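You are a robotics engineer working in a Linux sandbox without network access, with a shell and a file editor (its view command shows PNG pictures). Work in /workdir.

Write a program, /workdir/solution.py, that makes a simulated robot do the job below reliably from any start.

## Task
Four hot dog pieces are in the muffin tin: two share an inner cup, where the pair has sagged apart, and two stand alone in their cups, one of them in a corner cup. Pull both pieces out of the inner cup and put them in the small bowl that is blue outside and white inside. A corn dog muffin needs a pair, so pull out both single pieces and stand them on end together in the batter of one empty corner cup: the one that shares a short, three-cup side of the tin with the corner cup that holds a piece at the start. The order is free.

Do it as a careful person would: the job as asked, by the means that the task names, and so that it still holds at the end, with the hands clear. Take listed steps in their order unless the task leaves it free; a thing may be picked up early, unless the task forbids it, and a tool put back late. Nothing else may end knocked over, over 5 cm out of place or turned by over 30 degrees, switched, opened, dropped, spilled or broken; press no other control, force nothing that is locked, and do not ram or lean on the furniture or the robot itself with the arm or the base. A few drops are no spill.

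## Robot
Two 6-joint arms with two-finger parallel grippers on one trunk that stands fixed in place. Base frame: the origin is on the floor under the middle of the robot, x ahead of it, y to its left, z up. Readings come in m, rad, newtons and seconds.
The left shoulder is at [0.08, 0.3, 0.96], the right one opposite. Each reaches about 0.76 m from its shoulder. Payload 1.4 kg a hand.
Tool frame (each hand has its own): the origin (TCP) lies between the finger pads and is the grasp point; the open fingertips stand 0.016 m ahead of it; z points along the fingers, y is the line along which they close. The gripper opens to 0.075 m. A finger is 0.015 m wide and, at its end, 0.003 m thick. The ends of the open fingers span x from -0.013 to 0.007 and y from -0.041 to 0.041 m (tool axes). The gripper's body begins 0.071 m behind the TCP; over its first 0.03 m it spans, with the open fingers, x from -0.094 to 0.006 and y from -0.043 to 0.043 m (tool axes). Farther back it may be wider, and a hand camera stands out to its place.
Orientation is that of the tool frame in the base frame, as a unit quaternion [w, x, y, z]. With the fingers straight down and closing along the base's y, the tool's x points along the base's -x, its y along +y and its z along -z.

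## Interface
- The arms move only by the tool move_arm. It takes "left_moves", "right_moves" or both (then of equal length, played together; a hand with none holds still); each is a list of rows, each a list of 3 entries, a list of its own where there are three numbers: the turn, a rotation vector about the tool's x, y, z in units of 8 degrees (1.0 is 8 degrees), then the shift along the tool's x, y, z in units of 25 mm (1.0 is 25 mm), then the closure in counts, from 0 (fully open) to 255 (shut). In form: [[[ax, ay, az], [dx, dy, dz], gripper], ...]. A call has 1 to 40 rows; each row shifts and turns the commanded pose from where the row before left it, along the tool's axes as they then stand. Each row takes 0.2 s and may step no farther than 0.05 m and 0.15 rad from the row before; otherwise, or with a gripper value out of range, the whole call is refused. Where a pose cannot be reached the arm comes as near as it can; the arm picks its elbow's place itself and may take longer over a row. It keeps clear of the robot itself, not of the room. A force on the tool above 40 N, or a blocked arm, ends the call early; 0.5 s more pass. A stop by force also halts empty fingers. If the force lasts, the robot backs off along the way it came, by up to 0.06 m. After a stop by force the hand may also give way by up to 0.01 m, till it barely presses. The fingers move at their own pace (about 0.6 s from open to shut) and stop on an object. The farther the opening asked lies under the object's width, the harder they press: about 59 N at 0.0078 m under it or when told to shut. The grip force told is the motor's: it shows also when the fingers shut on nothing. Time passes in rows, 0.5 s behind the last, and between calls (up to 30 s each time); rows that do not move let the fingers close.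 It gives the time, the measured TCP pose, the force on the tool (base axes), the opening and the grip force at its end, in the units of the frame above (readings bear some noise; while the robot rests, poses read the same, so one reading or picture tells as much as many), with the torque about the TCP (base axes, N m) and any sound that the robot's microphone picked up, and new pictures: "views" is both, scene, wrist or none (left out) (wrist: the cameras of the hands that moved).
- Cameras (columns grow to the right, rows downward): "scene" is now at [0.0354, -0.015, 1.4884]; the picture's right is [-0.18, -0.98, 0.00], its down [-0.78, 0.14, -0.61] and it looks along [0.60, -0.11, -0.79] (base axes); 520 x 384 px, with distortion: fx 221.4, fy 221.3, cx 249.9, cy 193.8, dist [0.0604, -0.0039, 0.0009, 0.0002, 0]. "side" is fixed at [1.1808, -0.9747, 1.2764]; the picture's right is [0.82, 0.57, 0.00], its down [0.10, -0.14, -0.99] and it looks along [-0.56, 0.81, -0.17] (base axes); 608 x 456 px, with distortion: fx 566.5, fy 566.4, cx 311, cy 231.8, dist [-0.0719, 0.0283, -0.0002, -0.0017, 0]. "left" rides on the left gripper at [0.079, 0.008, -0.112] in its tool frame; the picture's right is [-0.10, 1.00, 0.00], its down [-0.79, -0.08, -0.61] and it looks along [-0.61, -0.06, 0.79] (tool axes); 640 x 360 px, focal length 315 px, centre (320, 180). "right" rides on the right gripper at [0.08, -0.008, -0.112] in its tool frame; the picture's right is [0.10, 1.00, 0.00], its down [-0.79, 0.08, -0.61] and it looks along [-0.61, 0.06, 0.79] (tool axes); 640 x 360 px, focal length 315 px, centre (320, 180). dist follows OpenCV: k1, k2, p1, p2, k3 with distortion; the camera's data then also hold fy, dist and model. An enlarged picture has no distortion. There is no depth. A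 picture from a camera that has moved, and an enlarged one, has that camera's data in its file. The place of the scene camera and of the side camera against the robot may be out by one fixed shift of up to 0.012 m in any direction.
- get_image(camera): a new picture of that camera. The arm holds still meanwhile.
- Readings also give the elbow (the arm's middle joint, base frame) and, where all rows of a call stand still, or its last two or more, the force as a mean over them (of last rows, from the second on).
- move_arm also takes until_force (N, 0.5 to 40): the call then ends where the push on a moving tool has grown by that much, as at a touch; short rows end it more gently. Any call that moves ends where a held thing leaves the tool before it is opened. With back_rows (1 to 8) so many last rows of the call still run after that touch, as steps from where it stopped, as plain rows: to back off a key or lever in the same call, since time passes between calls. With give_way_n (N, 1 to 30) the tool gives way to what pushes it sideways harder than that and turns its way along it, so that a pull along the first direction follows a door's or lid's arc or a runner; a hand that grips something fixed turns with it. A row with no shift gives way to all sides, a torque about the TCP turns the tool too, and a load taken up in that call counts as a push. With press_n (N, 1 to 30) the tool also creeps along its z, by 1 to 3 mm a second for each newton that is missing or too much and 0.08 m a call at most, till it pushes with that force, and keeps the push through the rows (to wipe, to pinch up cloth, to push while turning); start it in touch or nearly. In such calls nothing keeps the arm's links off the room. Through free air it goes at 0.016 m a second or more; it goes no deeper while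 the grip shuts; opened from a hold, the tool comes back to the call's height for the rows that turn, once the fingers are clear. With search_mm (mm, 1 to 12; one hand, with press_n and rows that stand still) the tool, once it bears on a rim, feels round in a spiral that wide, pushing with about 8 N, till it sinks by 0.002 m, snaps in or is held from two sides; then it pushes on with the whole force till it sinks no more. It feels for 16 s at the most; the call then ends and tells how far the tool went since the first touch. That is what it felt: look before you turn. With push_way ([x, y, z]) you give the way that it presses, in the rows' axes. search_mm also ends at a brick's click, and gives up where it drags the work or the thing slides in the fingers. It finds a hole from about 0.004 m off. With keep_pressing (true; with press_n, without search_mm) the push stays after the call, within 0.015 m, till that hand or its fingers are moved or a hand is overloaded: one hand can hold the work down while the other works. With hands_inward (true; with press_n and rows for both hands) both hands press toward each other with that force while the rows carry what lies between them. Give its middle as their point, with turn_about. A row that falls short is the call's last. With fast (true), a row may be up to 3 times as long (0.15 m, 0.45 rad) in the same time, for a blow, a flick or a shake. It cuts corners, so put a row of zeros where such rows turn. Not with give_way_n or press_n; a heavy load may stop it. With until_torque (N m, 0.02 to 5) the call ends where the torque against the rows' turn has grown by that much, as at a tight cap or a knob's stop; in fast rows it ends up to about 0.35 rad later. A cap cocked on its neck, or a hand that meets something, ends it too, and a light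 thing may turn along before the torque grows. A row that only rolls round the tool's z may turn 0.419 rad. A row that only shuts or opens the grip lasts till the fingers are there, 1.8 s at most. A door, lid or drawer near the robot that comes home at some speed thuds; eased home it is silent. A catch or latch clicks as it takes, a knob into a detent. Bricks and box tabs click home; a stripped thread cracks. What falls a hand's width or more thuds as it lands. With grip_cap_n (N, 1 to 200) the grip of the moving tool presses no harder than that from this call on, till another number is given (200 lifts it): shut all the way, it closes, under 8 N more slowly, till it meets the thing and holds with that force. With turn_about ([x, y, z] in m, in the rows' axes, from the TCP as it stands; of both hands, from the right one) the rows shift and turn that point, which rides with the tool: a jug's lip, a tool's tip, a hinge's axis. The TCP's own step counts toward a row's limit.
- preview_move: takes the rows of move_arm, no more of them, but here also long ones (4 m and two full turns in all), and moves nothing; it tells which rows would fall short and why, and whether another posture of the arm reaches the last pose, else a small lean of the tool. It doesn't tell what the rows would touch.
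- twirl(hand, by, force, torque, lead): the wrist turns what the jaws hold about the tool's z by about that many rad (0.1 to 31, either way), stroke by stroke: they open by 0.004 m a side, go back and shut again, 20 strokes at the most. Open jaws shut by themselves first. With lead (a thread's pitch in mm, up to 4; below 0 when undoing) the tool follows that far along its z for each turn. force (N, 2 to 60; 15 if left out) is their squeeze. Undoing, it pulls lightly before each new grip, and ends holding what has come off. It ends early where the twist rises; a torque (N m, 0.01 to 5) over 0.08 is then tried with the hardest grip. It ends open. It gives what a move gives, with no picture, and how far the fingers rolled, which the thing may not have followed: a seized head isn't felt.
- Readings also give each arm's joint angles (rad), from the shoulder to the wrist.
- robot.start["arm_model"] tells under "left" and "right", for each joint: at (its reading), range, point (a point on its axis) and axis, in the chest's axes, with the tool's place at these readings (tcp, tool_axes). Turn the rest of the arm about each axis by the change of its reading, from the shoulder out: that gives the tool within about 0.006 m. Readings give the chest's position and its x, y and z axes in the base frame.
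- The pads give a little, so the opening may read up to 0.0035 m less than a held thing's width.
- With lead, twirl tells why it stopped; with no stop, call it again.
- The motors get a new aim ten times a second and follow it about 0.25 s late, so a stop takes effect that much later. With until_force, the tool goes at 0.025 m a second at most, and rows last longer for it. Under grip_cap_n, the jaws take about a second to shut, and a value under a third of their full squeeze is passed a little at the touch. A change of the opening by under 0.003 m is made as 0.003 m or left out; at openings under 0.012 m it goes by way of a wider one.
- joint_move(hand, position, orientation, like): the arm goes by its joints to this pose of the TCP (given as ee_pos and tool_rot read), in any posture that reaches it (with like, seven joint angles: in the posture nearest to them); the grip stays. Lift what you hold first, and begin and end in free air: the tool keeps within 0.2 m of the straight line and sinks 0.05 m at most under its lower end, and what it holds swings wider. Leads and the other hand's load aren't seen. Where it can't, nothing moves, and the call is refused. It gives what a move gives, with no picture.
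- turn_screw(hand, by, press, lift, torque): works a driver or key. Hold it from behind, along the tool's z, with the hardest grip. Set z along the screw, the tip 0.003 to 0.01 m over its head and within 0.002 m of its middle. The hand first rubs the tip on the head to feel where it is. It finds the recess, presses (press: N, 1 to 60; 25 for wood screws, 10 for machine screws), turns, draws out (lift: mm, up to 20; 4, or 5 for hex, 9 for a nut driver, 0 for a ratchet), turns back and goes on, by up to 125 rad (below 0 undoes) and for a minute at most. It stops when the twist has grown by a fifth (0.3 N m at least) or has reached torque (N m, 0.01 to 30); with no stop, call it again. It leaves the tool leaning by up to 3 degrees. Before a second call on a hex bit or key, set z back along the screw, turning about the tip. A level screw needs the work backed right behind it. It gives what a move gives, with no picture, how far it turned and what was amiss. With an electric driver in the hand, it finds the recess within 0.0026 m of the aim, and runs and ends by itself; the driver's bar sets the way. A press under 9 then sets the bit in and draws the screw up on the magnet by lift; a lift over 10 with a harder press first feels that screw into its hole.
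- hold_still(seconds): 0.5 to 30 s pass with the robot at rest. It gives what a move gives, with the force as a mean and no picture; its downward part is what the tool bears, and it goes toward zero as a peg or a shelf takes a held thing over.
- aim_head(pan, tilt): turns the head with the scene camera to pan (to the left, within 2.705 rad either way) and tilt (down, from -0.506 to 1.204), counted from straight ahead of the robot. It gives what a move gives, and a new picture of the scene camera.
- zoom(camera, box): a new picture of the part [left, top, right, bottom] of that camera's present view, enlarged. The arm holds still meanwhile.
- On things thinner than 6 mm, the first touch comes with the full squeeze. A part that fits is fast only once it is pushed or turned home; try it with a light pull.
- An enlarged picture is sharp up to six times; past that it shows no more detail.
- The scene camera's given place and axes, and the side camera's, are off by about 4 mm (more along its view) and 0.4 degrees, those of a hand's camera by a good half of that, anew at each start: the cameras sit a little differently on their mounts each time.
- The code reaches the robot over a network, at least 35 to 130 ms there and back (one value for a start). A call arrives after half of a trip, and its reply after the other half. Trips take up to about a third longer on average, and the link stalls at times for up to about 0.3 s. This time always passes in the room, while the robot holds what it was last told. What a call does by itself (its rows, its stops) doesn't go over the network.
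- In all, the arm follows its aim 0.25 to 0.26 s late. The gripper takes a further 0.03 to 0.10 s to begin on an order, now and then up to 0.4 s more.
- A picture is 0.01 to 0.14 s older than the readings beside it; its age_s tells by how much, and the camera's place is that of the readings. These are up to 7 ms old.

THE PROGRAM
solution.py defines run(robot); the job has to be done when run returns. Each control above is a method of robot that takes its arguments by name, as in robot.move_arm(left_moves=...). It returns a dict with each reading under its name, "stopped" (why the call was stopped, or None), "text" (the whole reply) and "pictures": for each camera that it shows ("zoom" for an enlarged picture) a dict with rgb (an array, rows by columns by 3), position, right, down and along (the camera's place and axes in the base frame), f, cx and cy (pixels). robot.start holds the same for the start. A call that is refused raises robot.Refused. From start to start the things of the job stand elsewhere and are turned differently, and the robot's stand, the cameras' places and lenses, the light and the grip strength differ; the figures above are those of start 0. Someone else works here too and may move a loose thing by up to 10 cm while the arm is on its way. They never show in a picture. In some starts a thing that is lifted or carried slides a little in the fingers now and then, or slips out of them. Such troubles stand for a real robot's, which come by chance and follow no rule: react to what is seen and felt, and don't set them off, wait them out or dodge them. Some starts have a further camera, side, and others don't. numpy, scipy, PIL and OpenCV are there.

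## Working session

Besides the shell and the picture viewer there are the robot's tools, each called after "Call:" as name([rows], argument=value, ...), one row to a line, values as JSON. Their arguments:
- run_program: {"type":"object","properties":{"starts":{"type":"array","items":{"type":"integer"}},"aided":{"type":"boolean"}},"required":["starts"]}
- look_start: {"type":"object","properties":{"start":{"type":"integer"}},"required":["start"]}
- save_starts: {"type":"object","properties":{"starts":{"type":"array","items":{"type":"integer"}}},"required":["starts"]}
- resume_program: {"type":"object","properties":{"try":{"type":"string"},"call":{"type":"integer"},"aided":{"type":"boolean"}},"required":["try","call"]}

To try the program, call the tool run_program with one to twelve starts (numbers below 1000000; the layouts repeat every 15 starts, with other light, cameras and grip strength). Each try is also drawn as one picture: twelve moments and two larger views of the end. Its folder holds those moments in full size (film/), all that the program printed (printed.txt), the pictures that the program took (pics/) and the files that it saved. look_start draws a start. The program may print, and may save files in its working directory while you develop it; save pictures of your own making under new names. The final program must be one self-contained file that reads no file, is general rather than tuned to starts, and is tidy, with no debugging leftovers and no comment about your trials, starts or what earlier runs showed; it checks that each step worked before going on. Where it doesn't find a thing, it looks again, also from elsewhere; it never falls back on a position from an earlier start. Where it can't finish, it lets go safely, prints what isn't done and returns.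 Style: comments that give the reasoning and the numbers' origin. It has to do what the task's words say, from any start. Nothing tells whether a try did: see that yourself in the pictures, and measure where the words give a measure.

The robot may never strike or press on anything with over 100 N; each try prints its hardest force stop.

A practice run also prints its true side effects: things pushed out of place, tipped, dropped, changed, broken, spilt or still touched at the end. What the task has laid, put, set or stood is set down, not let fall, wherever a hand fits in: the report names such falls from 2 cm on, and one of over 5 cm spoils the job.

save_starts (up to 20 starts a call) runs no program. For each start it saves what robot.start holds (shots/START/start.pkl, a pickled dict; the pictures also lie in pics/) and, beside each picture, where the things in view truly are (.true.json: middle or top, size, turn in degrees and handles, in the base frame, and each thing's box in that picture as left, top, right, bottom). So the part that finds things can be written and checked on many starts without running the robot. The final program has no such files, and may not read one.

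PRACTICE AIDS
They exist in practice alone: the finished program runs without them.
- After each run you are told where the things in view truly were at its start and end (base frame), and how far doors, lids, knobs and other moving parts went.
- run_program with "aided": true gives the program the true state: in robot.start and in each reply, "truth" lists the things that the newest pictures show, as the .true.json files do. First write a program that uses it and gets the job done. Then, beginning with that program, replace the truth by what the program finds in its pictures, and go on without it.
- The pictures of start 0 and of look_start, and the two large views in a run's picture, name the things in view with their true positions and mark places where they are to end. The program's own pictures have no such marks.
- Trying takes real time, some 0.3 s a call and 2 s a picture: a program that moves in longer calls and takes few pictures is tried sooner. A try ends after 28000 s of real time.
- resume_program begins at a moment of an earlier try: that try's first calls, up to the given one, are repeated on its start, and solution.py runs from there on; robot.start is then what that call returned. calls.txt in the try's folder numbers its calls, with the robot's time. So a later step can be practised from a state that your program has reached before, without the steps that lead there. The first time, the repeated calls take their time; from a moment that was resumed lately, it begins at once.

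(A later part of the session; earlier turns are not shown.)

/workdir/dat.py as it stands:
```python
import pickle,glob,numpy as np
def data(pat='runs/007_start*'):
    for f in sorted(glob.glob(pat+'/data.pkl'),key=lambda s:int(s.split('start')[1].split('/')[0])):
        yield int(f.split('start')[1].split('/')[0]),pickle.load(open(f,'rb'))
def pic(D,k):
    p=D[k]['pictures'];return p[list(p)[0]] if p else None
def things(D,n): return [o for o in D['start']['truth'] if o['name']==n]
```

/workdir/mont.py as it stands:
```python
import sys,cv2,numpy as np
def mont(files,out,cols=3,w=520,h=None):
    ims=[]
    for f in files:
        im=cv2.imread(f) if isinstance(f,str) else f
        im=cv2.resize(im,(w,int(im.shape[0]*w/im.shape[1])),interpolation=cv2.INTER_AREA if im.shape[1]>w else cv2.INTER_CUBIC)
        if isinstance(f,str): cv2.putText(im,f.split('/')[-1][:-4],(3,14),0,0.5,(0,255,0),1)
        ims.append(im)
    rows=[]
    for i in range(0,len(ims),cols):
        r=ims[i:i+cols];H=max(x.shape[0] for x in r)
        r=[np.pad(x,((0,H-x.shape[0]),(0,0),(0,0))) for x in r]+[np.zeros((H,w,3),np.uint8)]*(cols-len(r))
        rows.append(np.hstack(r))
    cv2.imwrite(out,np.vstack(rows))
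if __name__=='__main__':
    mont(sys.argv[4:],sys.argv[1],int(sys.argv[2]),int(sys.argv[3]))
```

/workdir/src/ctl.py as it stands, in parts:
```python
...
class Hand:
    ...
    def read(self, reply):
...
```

View /workdir/my/wide.png

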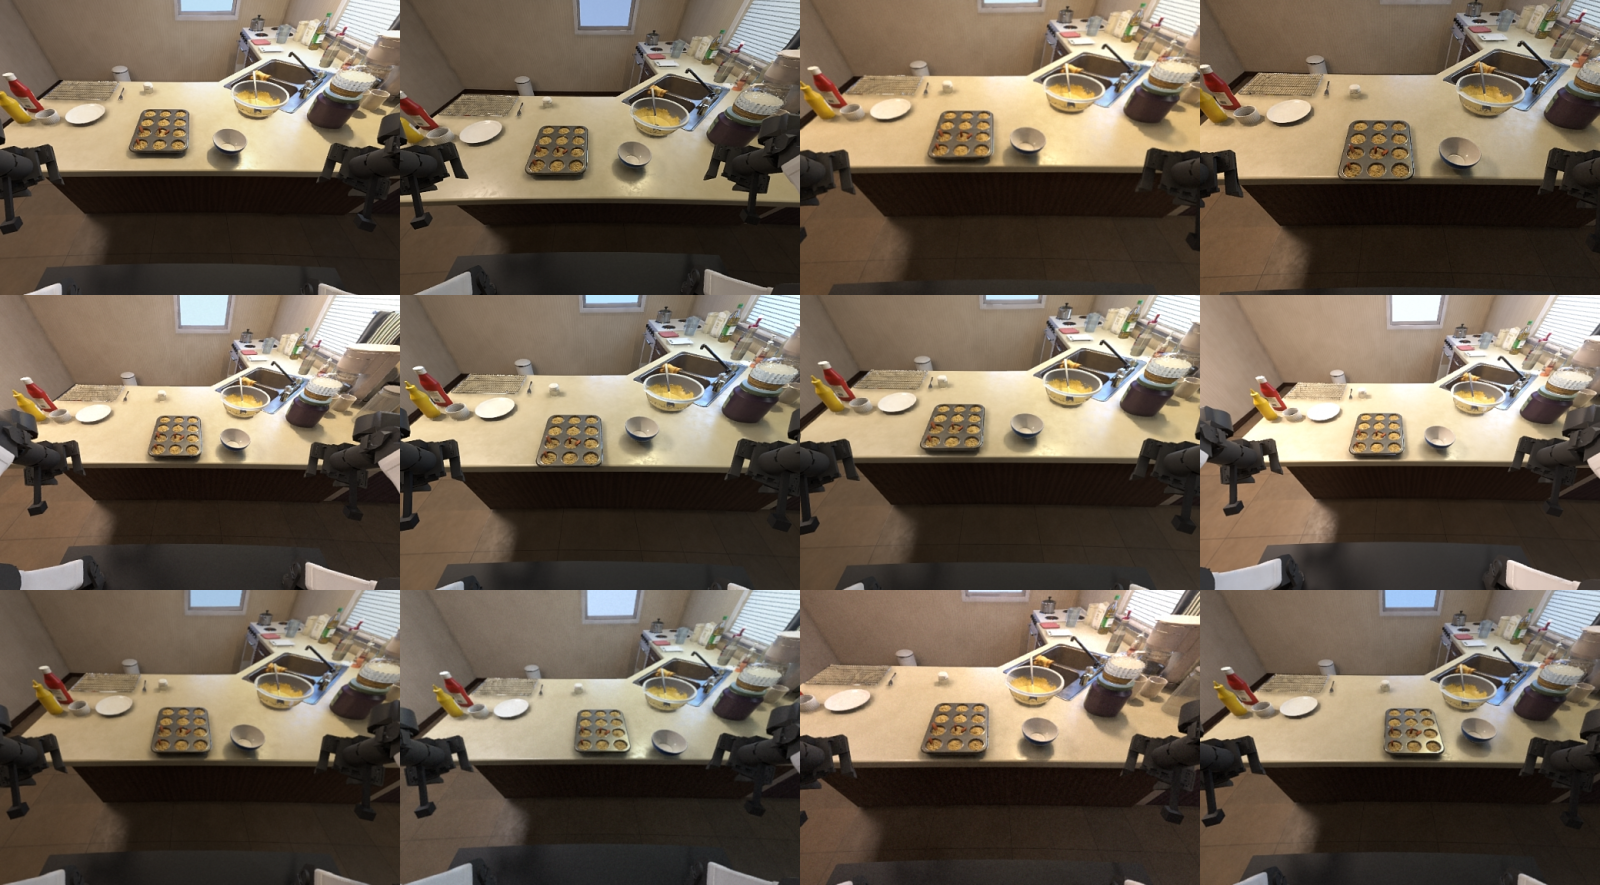

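View /workdir/my/look_left.png

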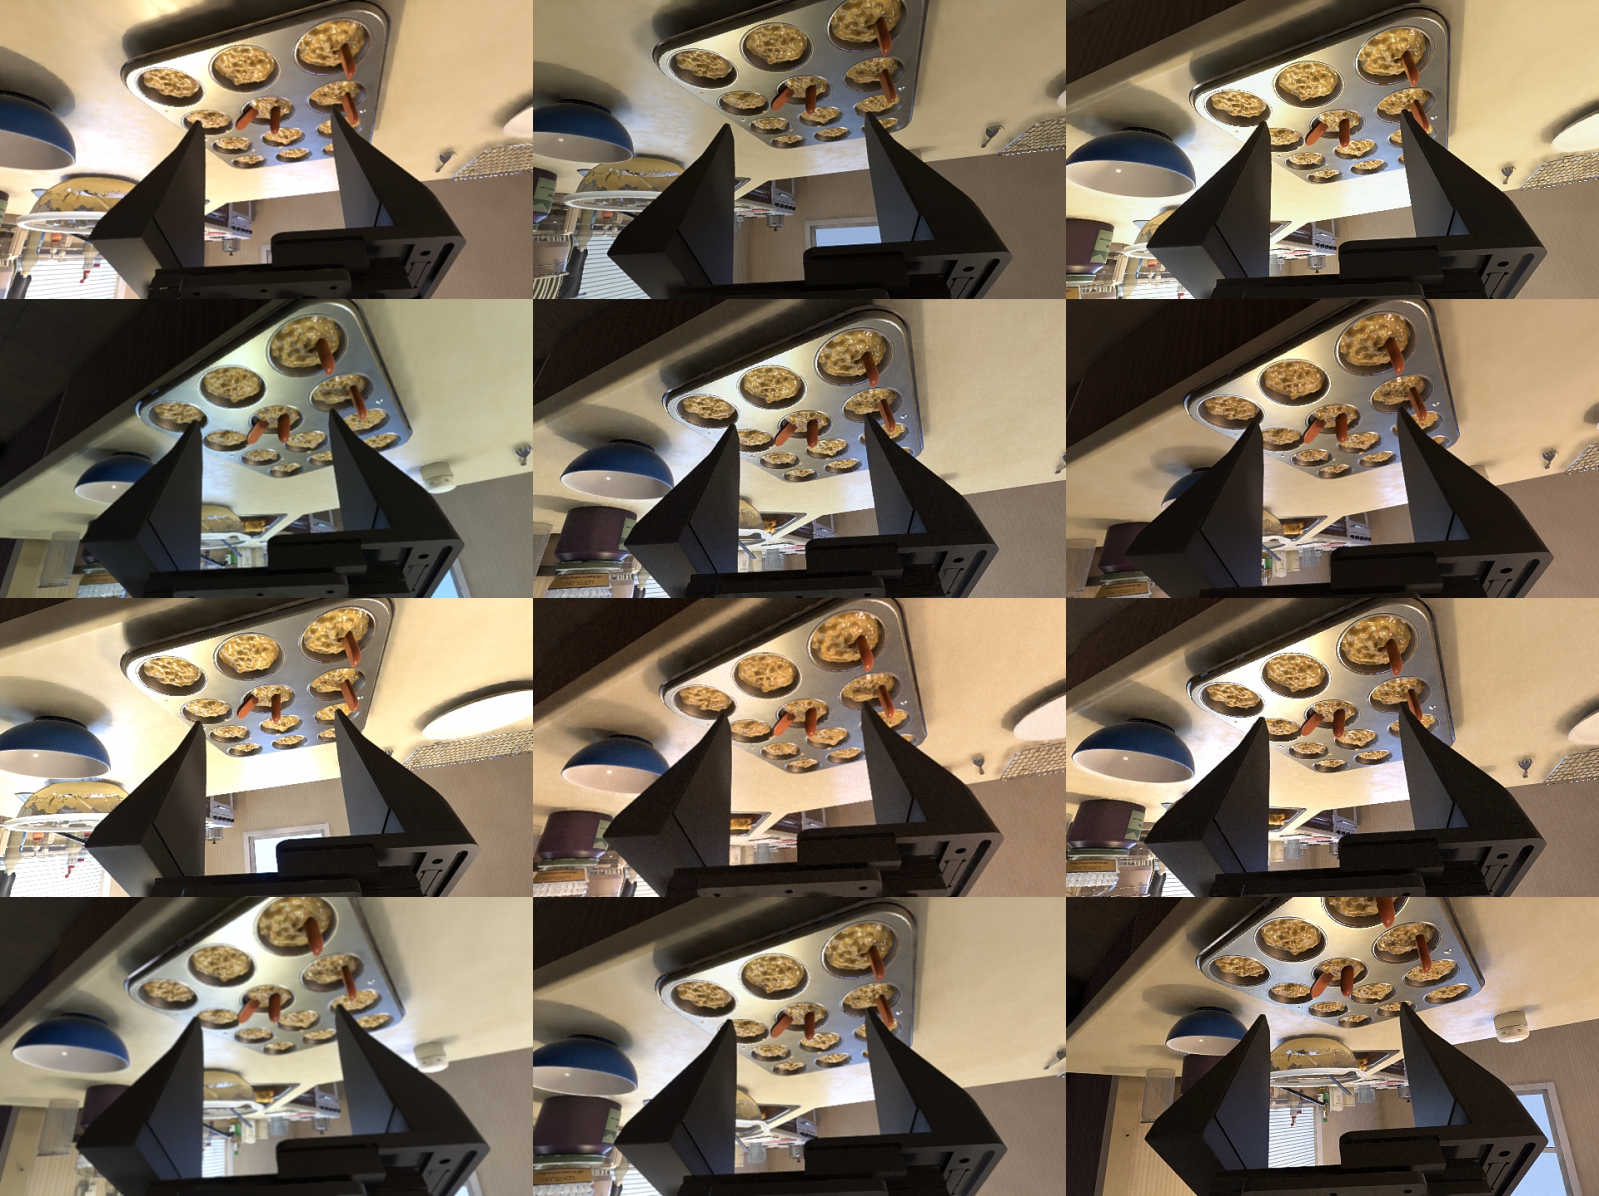

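View /workdir/my/look_right.png

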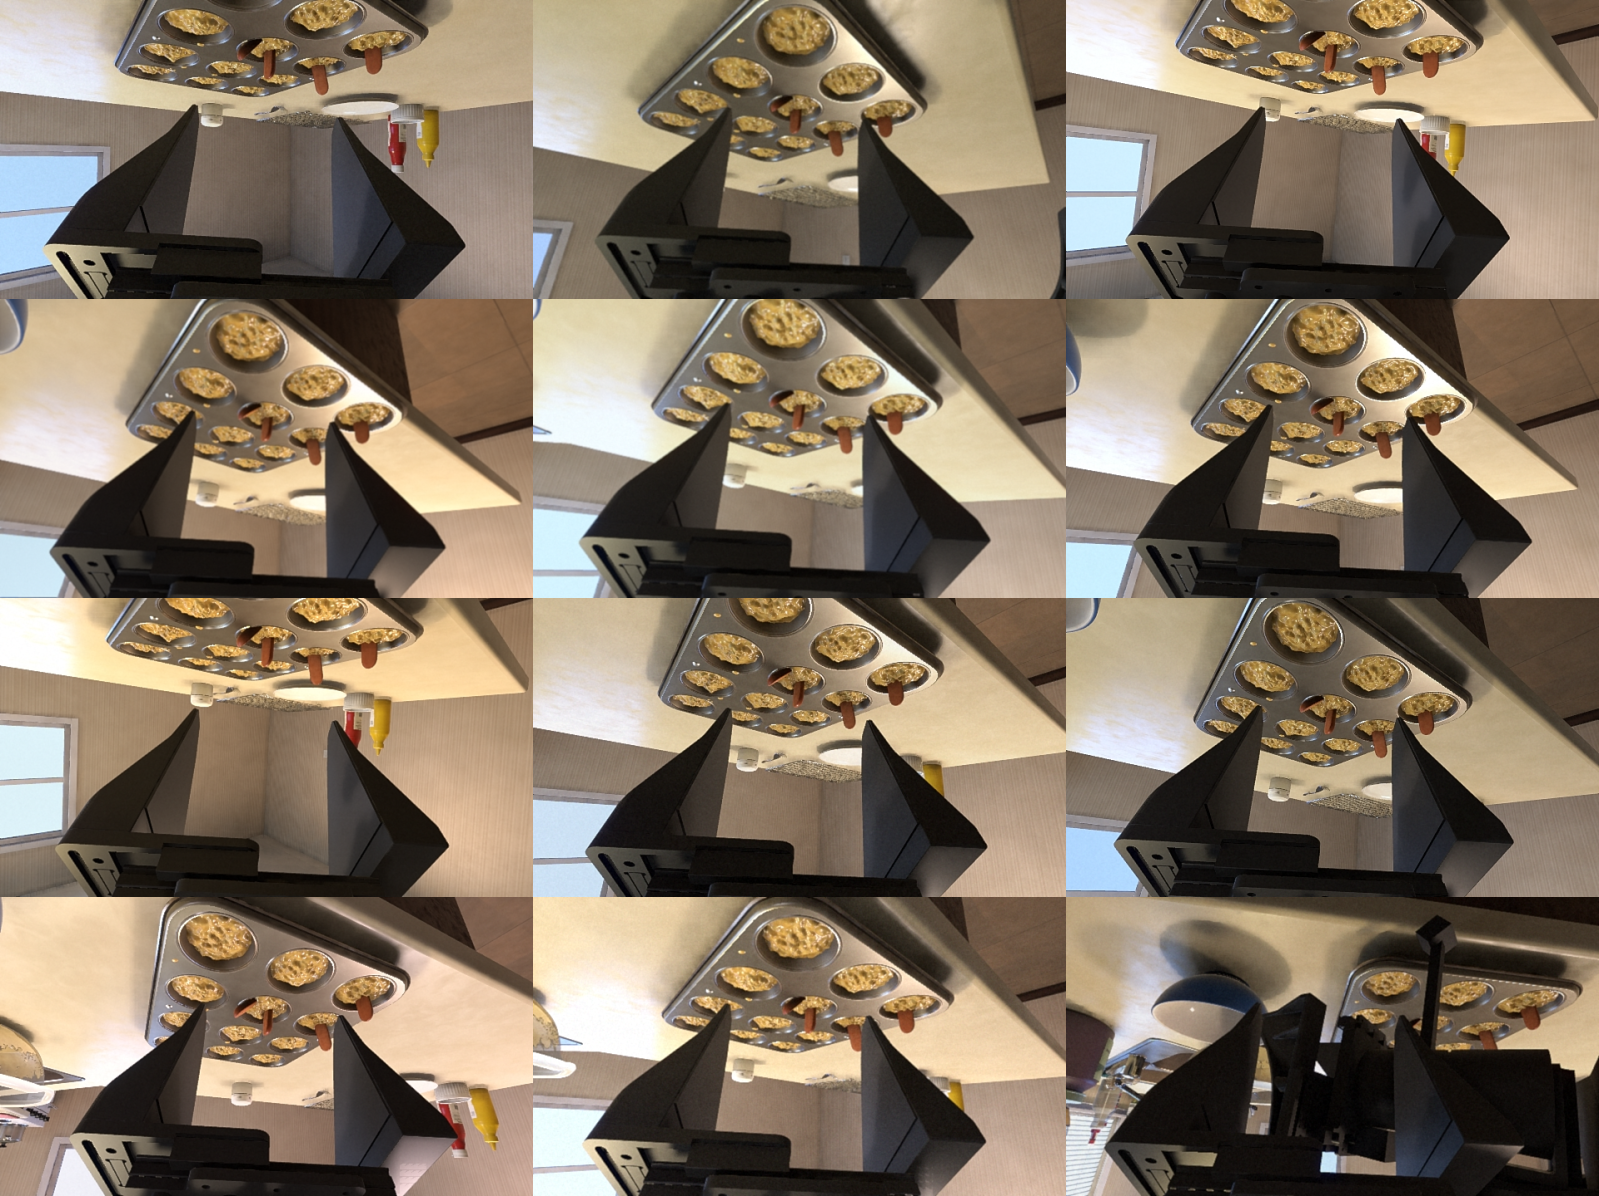

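```bash
cd /workdir
python3 - <<'E'
from dat import *
import numpy as np,cv2
from mont import mont
ims=[]
for s,D in data():
    if s in(0,4,7,10):
        for k in ('bowl','bowl_left','bowl_right'): ims.append(cv2.resize(pic(D,k)['rgb'][...,::-1],None,fx=1,fy=1))
        if s==0:
            print([ (k,v) for k,v in pic(D,'wide').items() if k!='rgb']); print(things(D,'hot dog piece')[0]); print(D['start']['arm_model']['left']['range'])
mont(ims,'my/b.png',3,500)
E
```

```text
[('position', array([4.3900e-02, 1.0000e-04, 1.4984e+00])), ('right', array([ 5.e-04, -1.e+00,  0.e+00])), ('down', array([-7.170e-01, -3.000e-04, -6.971e-01])), ('along', array([ 6.971e-01,  3.000e-04, -7.170e-01])), ('f', 221.4), ('cx', 249.9), ('cy', 193.8), ('fy', 221.3), ('dist', array([ 0.0604, -0.0039,  0.0009,  0.0002,  0.    ])), ('model', 'radial'), ('age_s', 0.104)]
{'name': 'hot dog piece', 'centre': [0.699, 0.159, 0.943], 'size': [0.02, 0.009, 0.058], 'yaw': 8.0, 'tilt': 6, 'foot_top_z': [0.913, 0.973]}
[[-2.58309, 3.01942], [-1.53589, 2.05949], [0.0, 0.0], [0.03491, 3.05433], [-1.53589, 1.53589], [0.03491, 3.10669], [-2.05949, 2.05949]]
```

View /workdir/my/b.png

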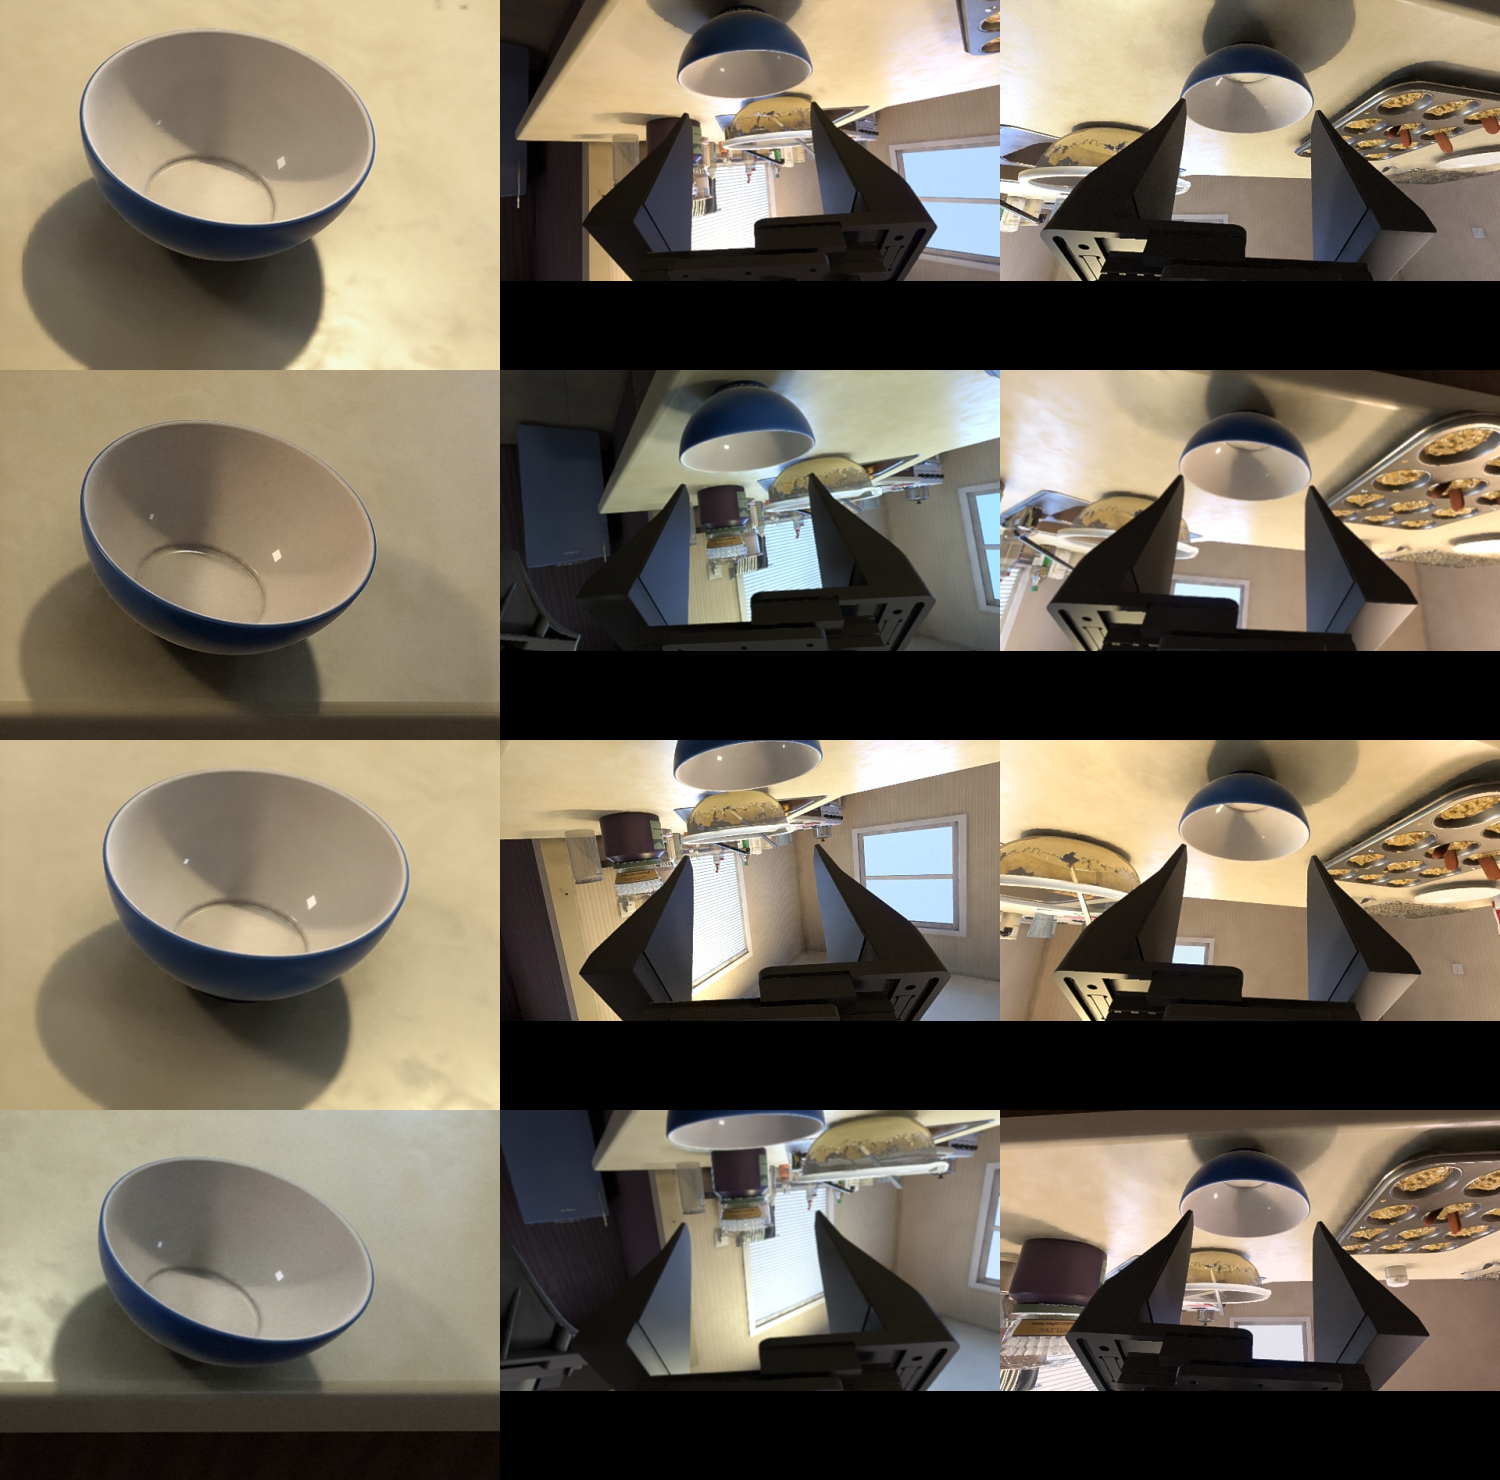

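```bash
cd /workdir && cat > src/head.py <<'E'
import numpy as np
import cv2
from scipy import ndimage
from scipy.optimize import least_squares
from scipy.spatial.transform import Rotation

UP = np.array([0.0, 0.0, 1.0])

WORKTOP = 0.91
TIN_TOP = WORKTOP + 0.031
TIN_HALF = np.array([0.172, 0.138])
CUPS = np.array([[x, y, 0] for x in (-0.126, -0.042, 0.042, 0.126) for y in (-0.087, 0, 0.087)])
CUP_RIM = 0.0345
CUP_FLOOR = WORKTOP + 0.002
BATTER = TIN_TOP + 0.004
BOWL_RIM = 0.074
BOWL_TOP = WORKTOP + 0.067
BOWL_FLOOR = WORKTOP + 0.007
PIECE_HALF = np.array([0.010, 0.0048, 0.007])
PIECE_LENGTH = 0.056

OPEN = 0.075
FINGERTIP = np.array([0.006, 0.0385, 0.016])


def turn(vector):
    return cv2.Rodrigues(np.asarray(vector, float))[0]


def turn_vector(matrix):
    return Rotation.from_matrix(matrix).as_rotvec()


def unit(vector):
    return vector / (np.linalg.norm(vector, axis=-1, keepdims=True) + 1e-12)


def size(vector):
    return np.linalg.norm(vector, axis=-1)


def level(angle):
    return np.stack([np.cos(angle), np.sin(angle), 0 * angle], -1)


def heading(vector):
    return np.arctan2(vector[..., 1], vector[..., 0])

E
cat > src/see.py <<'E'

class View:
    def __init__(self, picture):
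        self.rgb = np.asarray(picture["rgb"]).astype(np.float32)
        self.p = np.array(picture["position"], float)
        self.R = Rotation.from_matrix(np.c_[picture["right"], picture["down"], picture["along"]]).as_matrix()
        self.f = float(picture["f"])
        self.centre = np.array([picture["cx"], picture["cy"]]) - 0.5
        self.dist = picture.get("dist")
        self.free = np.ones(self.rgb.shape[:2], np.float32)
        log = np.log(cv2.GaussianBlur(self.rgb, (0, 0), 0.7) + 10)
        r, g, b = np.moveaxis(log, -1, 0)
        self.red = (r - g) - 0.35 * np.maximum(g - b, 0)
        self.yellow = np.clip(g - b - 0.5 * np.maximum(r - g - 0.3, 0), 0, 0.7)
        self.blue = np.clip(b - r, 0, 0.6)
        log = np.log(cv2.GaussianBlur(self.rgb, (0, 0), 0.8) + 25)
        gx, gy = (cv2.Sobel(log, cv2.CV_32F, *d, scale=1 / 8) for d in ((1, 0), (0, 1)))
        edges = np.stack([(gx * gx).mean(2), (gx * gy).mean(2), (gy * gy).mean(2)], -1)
        self.edges = edges / (edges[..., :1] + edges[..., 2:] + 0.04 ** 2)

    def displace(self, R, t):
        self.p, self.R = R @ self.p + t, R @ self.R

    def project(self, points):
        d = (points - self.p) @ self.R
        xy = d[..., :2] / np.maximum(d[..., 2:], 1e-3)
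        if self.dist is not None:
            r2 = np.minimum((xy ** 2).sum(-1, keepdims=True), 4)
            xy = xy * (1 + self.dist[0] * r2 + self.dist[1] * r2 ** 2)
        return xy * self.f + self.centre

    def rays(self, pixels):
        xy = (pixels - self.centre) / self.f
        return unit(np.concatenate([xy, np.ones_like(xy[..., :1])], -1) @ self.R.T)

    def outward(self, points, out):
        here = self.project(points)
        along = self.project(points + 0.001 * np.cross(UP, out)) - here
        normal = unit(np.stack([along[..., 1], -along[..., 0]], -1))
        per_mm = ((self.project(points + 0.001 * out) - here) * normal).sum(-1, keepdims=True)
        return normal * np.sign(per_mm), np.abs(per_mm)


def sample(image, pixels):
    shape, count = pixels.shape[:-1], pixels.size // 2
    flat = np.zeros((-(-count // 1024) * 1024, 2), np.float32)
    flat[:count] = np.clip(pixels.reshape(-1, 2), -1e4, 1e4)
    values = cv2.remap(image, flat.reshape(-1, 1024, 2), None, cv2.INTER_LINEAR)
    return values.reshape((-1,) + image.shape[2:])[:count].reshape(shape + image.shape[2:])


def edge_across(edges, pixels, normal):
    e = sample(edges, pixels)
    return e[..., 0] * normal[..., 0] ** 2 + 2 * e[..., 1] * normal[..., 0] * normal[..., 1] + e[..., 2] * normal[..., 1] ** 2


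def blur(image, sigma):
    return cv2.GaussianBlur(image, (0, 0), sigma)


class Tin:
    def __init__(self, centre, yaw):
        self.centre, self.yaw = np.array([centre[0], centre[1], TIN_TOP]), yaw
        self.axes = turn(yaw * UP)
        self.cups = self.centre + CUPS @ self.axes.T

    def rim(self, count):
        out = np.tile(level(np.arange(3 * count // 10) * 2 * np.pi / (3 * count // 10)), (12, 1))
        return np.repeat(self.cups, len(out) // 12, 0) + CUP_RIM * out, out

    def probes(self, view):
        rim, out = self.rim(40)
        return rim, out, rim - 0.0195 * out - 0.005 * UP, rim + 0.0075 * out, view.yellow


class Bowl:
    def __init__(self, centre):
        self.centre = np.array([centre[0], centre[1], BOWL_TOP])

    def rim(self, count):
        out = level(np.arange(count) * 2 * np.pi / count)
        return self.centre + BOWL_RIM * out, out

    def probes(self, view):
        rim, out = self.rim(60)
        facing = unit(view.p - self.centre) * [1, 1, 0]
        wall = level(heading(facing) + np.linspace(-1.1, 1.1, 60))
        near = self.centre + BOWL_RIM * wall
        return rim, out, near - 0.008 * UP, near - 0.008 * wall, view.blue


def misplacement(x, pivot):
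    R = turn(x[3:])
    return R, pivot + x[:3] - R @ pivot


def search_rims(view, thing, pivot, spread, seed=0):
    rng = np.random.default_rng(seed)
    rim, out, coloured, plain, colour = thing.probes(view)
    normal, _ = view.outward(rim, out)
    points = np.stack([rim, rim + 0.0075 * out, coloured, plain]) - pivot
    mean, cov = np.zeros(6), np.diag(spread ** 2)
    for step, sigma in enumerate((4, 4, 3, 3, 2, 2, 1.5, 1.2, 1, 1)):
        x = rng.multivariate_normal(mean, cov, 500 if step else 2500)
        turns = Rotation.from_rotvec(x[:, 3:]).as_matrix().transpose(0, 2, 1)
        pixels = view.project(points.reshape(-1, 3) @ turns + x[:, None, :3] + pivot).reshape(len(x), 4, -1, 2)
        edge = edge_across(blur(view.edges, sigma), pixels[:, :2], normal)
        tint = sample(blur(colour, sigma), pixels[:, 2:])
        free = sample(view.free, pixels)
        score = free[:, :2].min(1) * (edge[:, 0] - edge[:, 1]) + 0.4 * sigma * free[:, 2:].min(1) * (tint[:, 0] - tint[:, 1])
        best = x[np.argsort(0.1 * ((x / spread) ** 2).sum(1) - score.sum(1))[:50]]
        mean, cov = best.mean(0), 1.3 * np.cov(best.T) + np.diag((0.02 * spread) ** 2)
    return mean


def fit_rims(view, thing, pivot, spread, seed=0):
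    x = search_rims(view, thing, pivot, spread, seed)
    rim, out = thing.rim(130)

    def seen_at(x):
        R, t = misplacement(x, pivot)
        return rim @ R.T + t

    for window in (7, 5, 4, 3, 2.5, 2.5):
        pixels = view.project(seen_at(x))
        normal, per_mm = view.outward(seen_at(x), out)
        offsets = np.linspace(-window, window, 21)
        lip, gap = np.maximum(0.6 * per_mm, 0.5), np.maximum(4.5 * per_mm, 2.5)

        def edge(shifts):
            return np.mean([edge_across(view.edges, pixels[:, None] + (offsets + s)[..., None] * normal[:, None],
                                        normal[:, None]) for s in shifts], 0)

        strength = (edge([-lip, 0 * lip, lip]) - edge([gap, 1.4 * gap])) * np.exp(-0.5 * (offsets / window) ** 2)
        peak = strength.max(1)
        near = np.abs(offsets - offsets[strength.argmax(1), None]) < 0.8 * window
        weight = near * np.maximum(strength - 0.7 * peak[:, None], 0)
        found = pixels + (weight @ offsets / (weight.sum(1) + 1e-9))[:, None] * normal
        visible = (sample(view.free, pixels) > 0.99) & (sample(view.free, pixels + (1.4 * gap + window) * normal) > 0.99)
        used = visible & (peak > 0.1)

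        def miss(x):
            return ((view.project(seen_at(x)) - found) * normal).sum(1) / (0.7 * np.hypot(1, per_mm[:, 0]))

        def residuals(x):
            r = miss(x)[used] * 2.5 / window
            return np.r_[np.sign(r) * np.sqrt(np.log1p(r ** 2) * peak[used]) * window / 5, x / spread]

        x = least_squares(residuals, x, x_scale=spread, max_nfev=15).x
    quality = (used & (np.abs(miss(x)) < 1.2)).sum() / max(visible.sum(), 40)
    return misplacement(x, pivot), quality


def worktop_grid(height):
    x, y = np.mgrid[0.25:1.1:0.004, -0.8:0.8:0.004]
    return np.stack([x, y, np.full_like(x, height)], -1)


def spot_tin(view):
    grid = worktop_grid(TIN_TOP)
    yellow = blur(sample(view.yellow, view.project(grid)), 2.0)
    lands = np.array([[x, y, 0] for x in (-0.084, 0, 0.084) for y in (-0.125, -0.0435, 0.0435, 0.125)])
    padded, (rows, columns) = np.pad(yellow, 50), yellow.shape
    best = -np.inf, None
    for yaw in np.radians(np.arange(-90, 90, 3)):
        cups, between = (np.stack([padded[i:i + rows, j:j + columns] for i, j, _ in
                                   np.round(p @ turn(yaw * UP).T / 0.004).astype(int) + 50]) for p in (CUPS, lands))
        score = cups.mean(0) - cups.std(0) - between.mean(0) - between.std(0)
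        if score.max() > best[0]:
            best = score.max(), Tin(grid.reshape(-1, 3)[score.argmax()], yaw)
    return best


def spot_bowls(view):
    grid = worktop_grid(BOWL_TOP)[::2, ::2]
    wall = level(heading(view.p - grid)[..., None] + np.linspace(-0.9, 0.9, 9))
    near = grid[..., None, :] + BOWL_RIM * wall
    outside = sample(view.blue, view.project(near - 0.013 * UP))
    inside = sample(view.blue, view.project(near - 0.02 * wall))
    score = (outside - inside).mean(-1) - 0.5 * outside.std(-1)
    peaks = np.flatnonzero((score == ndimage.maximum_filter(score, 15)) & (score > 0.02))
    return [(score.flat[k], Bowl(grid.reshape(-1, 3)[k])) for k in peaks[np.argsort(-score.flat[peaks])[:4]]]
E
cat > e1.py <<'E'
exec(open('src/head.py').read()+open('src/see.py').read())
from dat import *; import time
np.set_printoptions(suppress=True,precision=4,linewidth=200)
for s,D in data():
    T=things(D,'muffin tin')[0]['centre'];B=things(D,'cereal bowl')[0]['centre']
    if s==11: B=[.6,-.27]
    t0=time.time();v=View(pic(D,'wide'));sc,tin=spot_tin(v);t1=time.time();bs=spot_bowls(v)
    z=View(pic(D,'tin'));(R,t),q=fit_rims(z,tin,tin.centre,np.array([.008,.008,.005,.01,.01,.04]));c=R@tin.centre+t
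    print(s,'%.2f'%sc,((tin.centre[:2]-T[:2])*1e3).round(),np.degrees(tin.yaw).round(),'fit',((c-[T[0],T[1],.941])*1e3).round(1),np.degrees(turn_vector(R)+tin.yaw*UP).round(1),'%.2f'%q,'%.1fs'%(t1-t0),end=' | ')
    print([(round(float(a),2),((b.centre[:2]-B[:2])*1e3).round().tolist()) for a,b in bs[:2]],end=' ')
    b=bs[0][1];z=View(pic(D,'bowl'));(R,t),q=fit_rims(z,b,b.centre,np.array([.012,.012,.004,.002,.002,.002]));c=R@b.centre+t
    print(((c-[B[0],B[1],BOWL_TOP])*1e3).round(1),'%.2f'%q)
E
python3 e1.py
```

```text
0 0.33 [-1.  6.] 0.0 fit [5.9 5.3 1.7] [ 0.  -0.1  0. ] 0.88 0.2s | [(0.04, [6.0, -4.0]), (0.03, [390.0, -524.0])] [7.6 3.5 0.2] 0.99
1 0.33 [ 4. 10.] 0.0 fit [ 6.6 10.9  2.6] [ 0.6 -0.   0.2] 0.90 0.1s | [(0.11, [500.0, -550.0]), (0.05, [12.0, 10.0])] [ 500. -550.    0.] 0.00
2 0.31 [-22.  -5.] 0.0 fit [-7.5 -0.7 -5.3] [-0.1  0.6  0. ] 0.87 0.1s | [(0.04, [386.0, -589.0]), (0.03, [474.0, -581.0])] [ 386. -589.    0.] 0.00
4 0.33 [-17.   6.] 0.0 fit [-8.8  7.7 -1.2] [0.3 0.2 0.2] 0.91 0.1s | [(0.11, [-10.0, 0.0]), (0.03, [398.0, -504.0])] [-5.8  5.1 -4.8] 1.00
5 0.30 [-8. -5.] 0.0 fit [ 3.1 -6.7 -2.2] [ 0.1  0.4 -0.1] 0.89 0.1s | [(0.06, [0.0, -13.0]), (0.03, [376.0, -437.0])] [ 6.1 -8.8 -6.7] 1.00
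6 0.33 [ 5. -4.] 0.0 fit [ 4.4 -7.4  4.9] [ 0.1 -0.3 -0.1] 0.92 0.1s | [(0.2, [11.0, -14.0]), (0.03, [435.0, -542.0])] [  6.  -10.5   4.3] 1.00
7 0.30 [-2. -9.] 0.0 fit [ 9.  -8.8 -1.3] [-0.  -0.1 -0.2] 0.88 0.1s | [(0.12, [14.0, -11.0]), (0.04, [358.0, -603.0])] [ 10.  -10.7  -1.8] 1.00
8 0.30 [16. -1.] 0.0 fit [11.9 -4.1  7.7] [-0.1 -0.5 -0. ] 0.90 0.1s | [(0.08, [19.0, -16.0])] [11.7 -7.   7.6] 1.00
9 0.33 [-4.  5.] 0.0 fit [5.1 6.8 0.3] [0.2 0.3 0.4] 0.88 0.1s | [(0.05, [10.0, 3.0]), (0.02, [370.0, -397.0])] [ 9.9  3.5 -4.4] 0.99
10 0.27 [-4.  8.] 0.0 fit [0.7 6.5 2.3] [-0.2  0.2  0.2] 0.87 0.1s | [(0.22, [2.0, -2.0]), (0.04, [442.0, -426.0])] [3.2 2.9 0.7] 0.98
11 0.32 [4. 8.] 0.0 fit [6.2 7.4 6.2] [ 0.3 -0.4  0.1] 0.88 0.1s | [(0.09, [10.0, 62.0]), (0.08, [442.0, -450.0])] [ 6.3 67.1  3.3] 1.00
12 0.26 [-12.   1.] 0.0 fit [-1.1 -3.4 -2.5] [-0.1  0.2 -0.2] 0.89 0.1s | [(0.19, [-9.0, -9.0]), (0.05, [335.0, -337.0])] [ 0.6 -6.3 -5. ] 0.98
```

```bash
cd /workdir && python3 - <<'E'
s=open('src/see.py').read()
s=s.replace("self.blue = np.clip(b - r, 0, 0.6)","self.blue = np.clip(b - r + 0.25, 0, 0.8)")
s=s.replace("grid = worktop_grid(BOWL_TOP)[::2, ::2]","grid = worktop_grid(BOWL_TOP)")
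s=s.replace("near - 0.013 * UP","near - 0.009 * UP").replace("maximum_filter(score, 15)","maximum_filter(score, 31)")
open('src/see.py','w').write(s)
E
python3 e1.py | cut -d'|' -f2
```

```text
 [(0.19, [6.0, -0.0]), (0.16, [346.0, -208.0])] [7.6 3.5 0.2] 0.99
 [(0.27, [544.0, -494.0]), (0.23, [8.0, 6.0])] [ 544. -494.    0.] 0.00
 [(0.13, [-10.0, -1.0]), (0.08, [354.0, -285.0])] [-3.6 -2.7 -6.4] 0.97
 [(0.32, [-10.0, 4.0]), (0.14, [370.0, -216.0])] [-5.9  5.2 -4.8] 1.00
 [(0.2, [0.0, -9.0]), (0.13, [340.0, -125.0])] [ 6.  -8.8 -6.7] 1.00
 [(0.38, [11.0, -14.0]), (0.24, [299.0, -230.0])] [  6.  -10.5   4.2] 1.00
 [(0.32, [6.0, -11.0]), (0.15, [330.0, -295.0])] [  9.7 -10.6  -1.5] 1.00
 [(0.22, [19.0, -8.0]), (0.17, [387.0, -320.0])] [11.6 -6.9  7.6] 1.00
 [(0.2, [2.0, 3.0]), (0.14, [378.0, -273.0])] [ 9.6  3.6 -4.2] 1.00
 [(0.32, [2.0, 2.0]), (0.19, [410.0, -122.0])] [3.2 3.  0.8] 0.98
 [(0.33, [438.0, -442.0]), (0.24, [6.0, 62.0])] [ 438. -442.    0.] 0.00
 [(0.4, [-5.0, -5.0]), (0.2, [303.0, -37.0])] [ 0.7 -6.4 -5.1] 0.98
```

```bash
cd /workdir && sed -i 's/np.mgrid\[0.25:1.1:0.004/np.mgrid[0.25:0.92:0.004/' src/see.py && cat > e2.py <<'E'
exec(open('src/head.py').read()+open('src/see.py').read())
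from dat import *; from mont import mont
ims=[]
for s,D in data():
    if s not in(0,4,10,11): continue
    T=np.array(things(D,'muffin tin')[0]['centre'])
    for k in('tin','look_left','look_right'):
        v=View(pic(D,k));u=v.project(T+[-.06,.03,.02]);h=int(v.f*.075/size(v.p-T));h=min(h,110)
        M=np.float32([[1,0,-u[0]+1.6*h],[0,1,-u[1]+h]]);w=lambda im:cv2.resize(cv2.warpAffine(im,M,(int(3.2*h),2*h)),(400,250))
        ims+=[np.vstack([w(v.rgb[...,::-1].astype(np.uint8)),cv2.applyColorMap(w(np.clip(v.red/.7*255,0,255).astype(np.uint8)),cv2.COLORMAP_JET)])]
mont(ims,'my/r.png',4,400)
E
python3 e2.py
```

```text
(no output)
```

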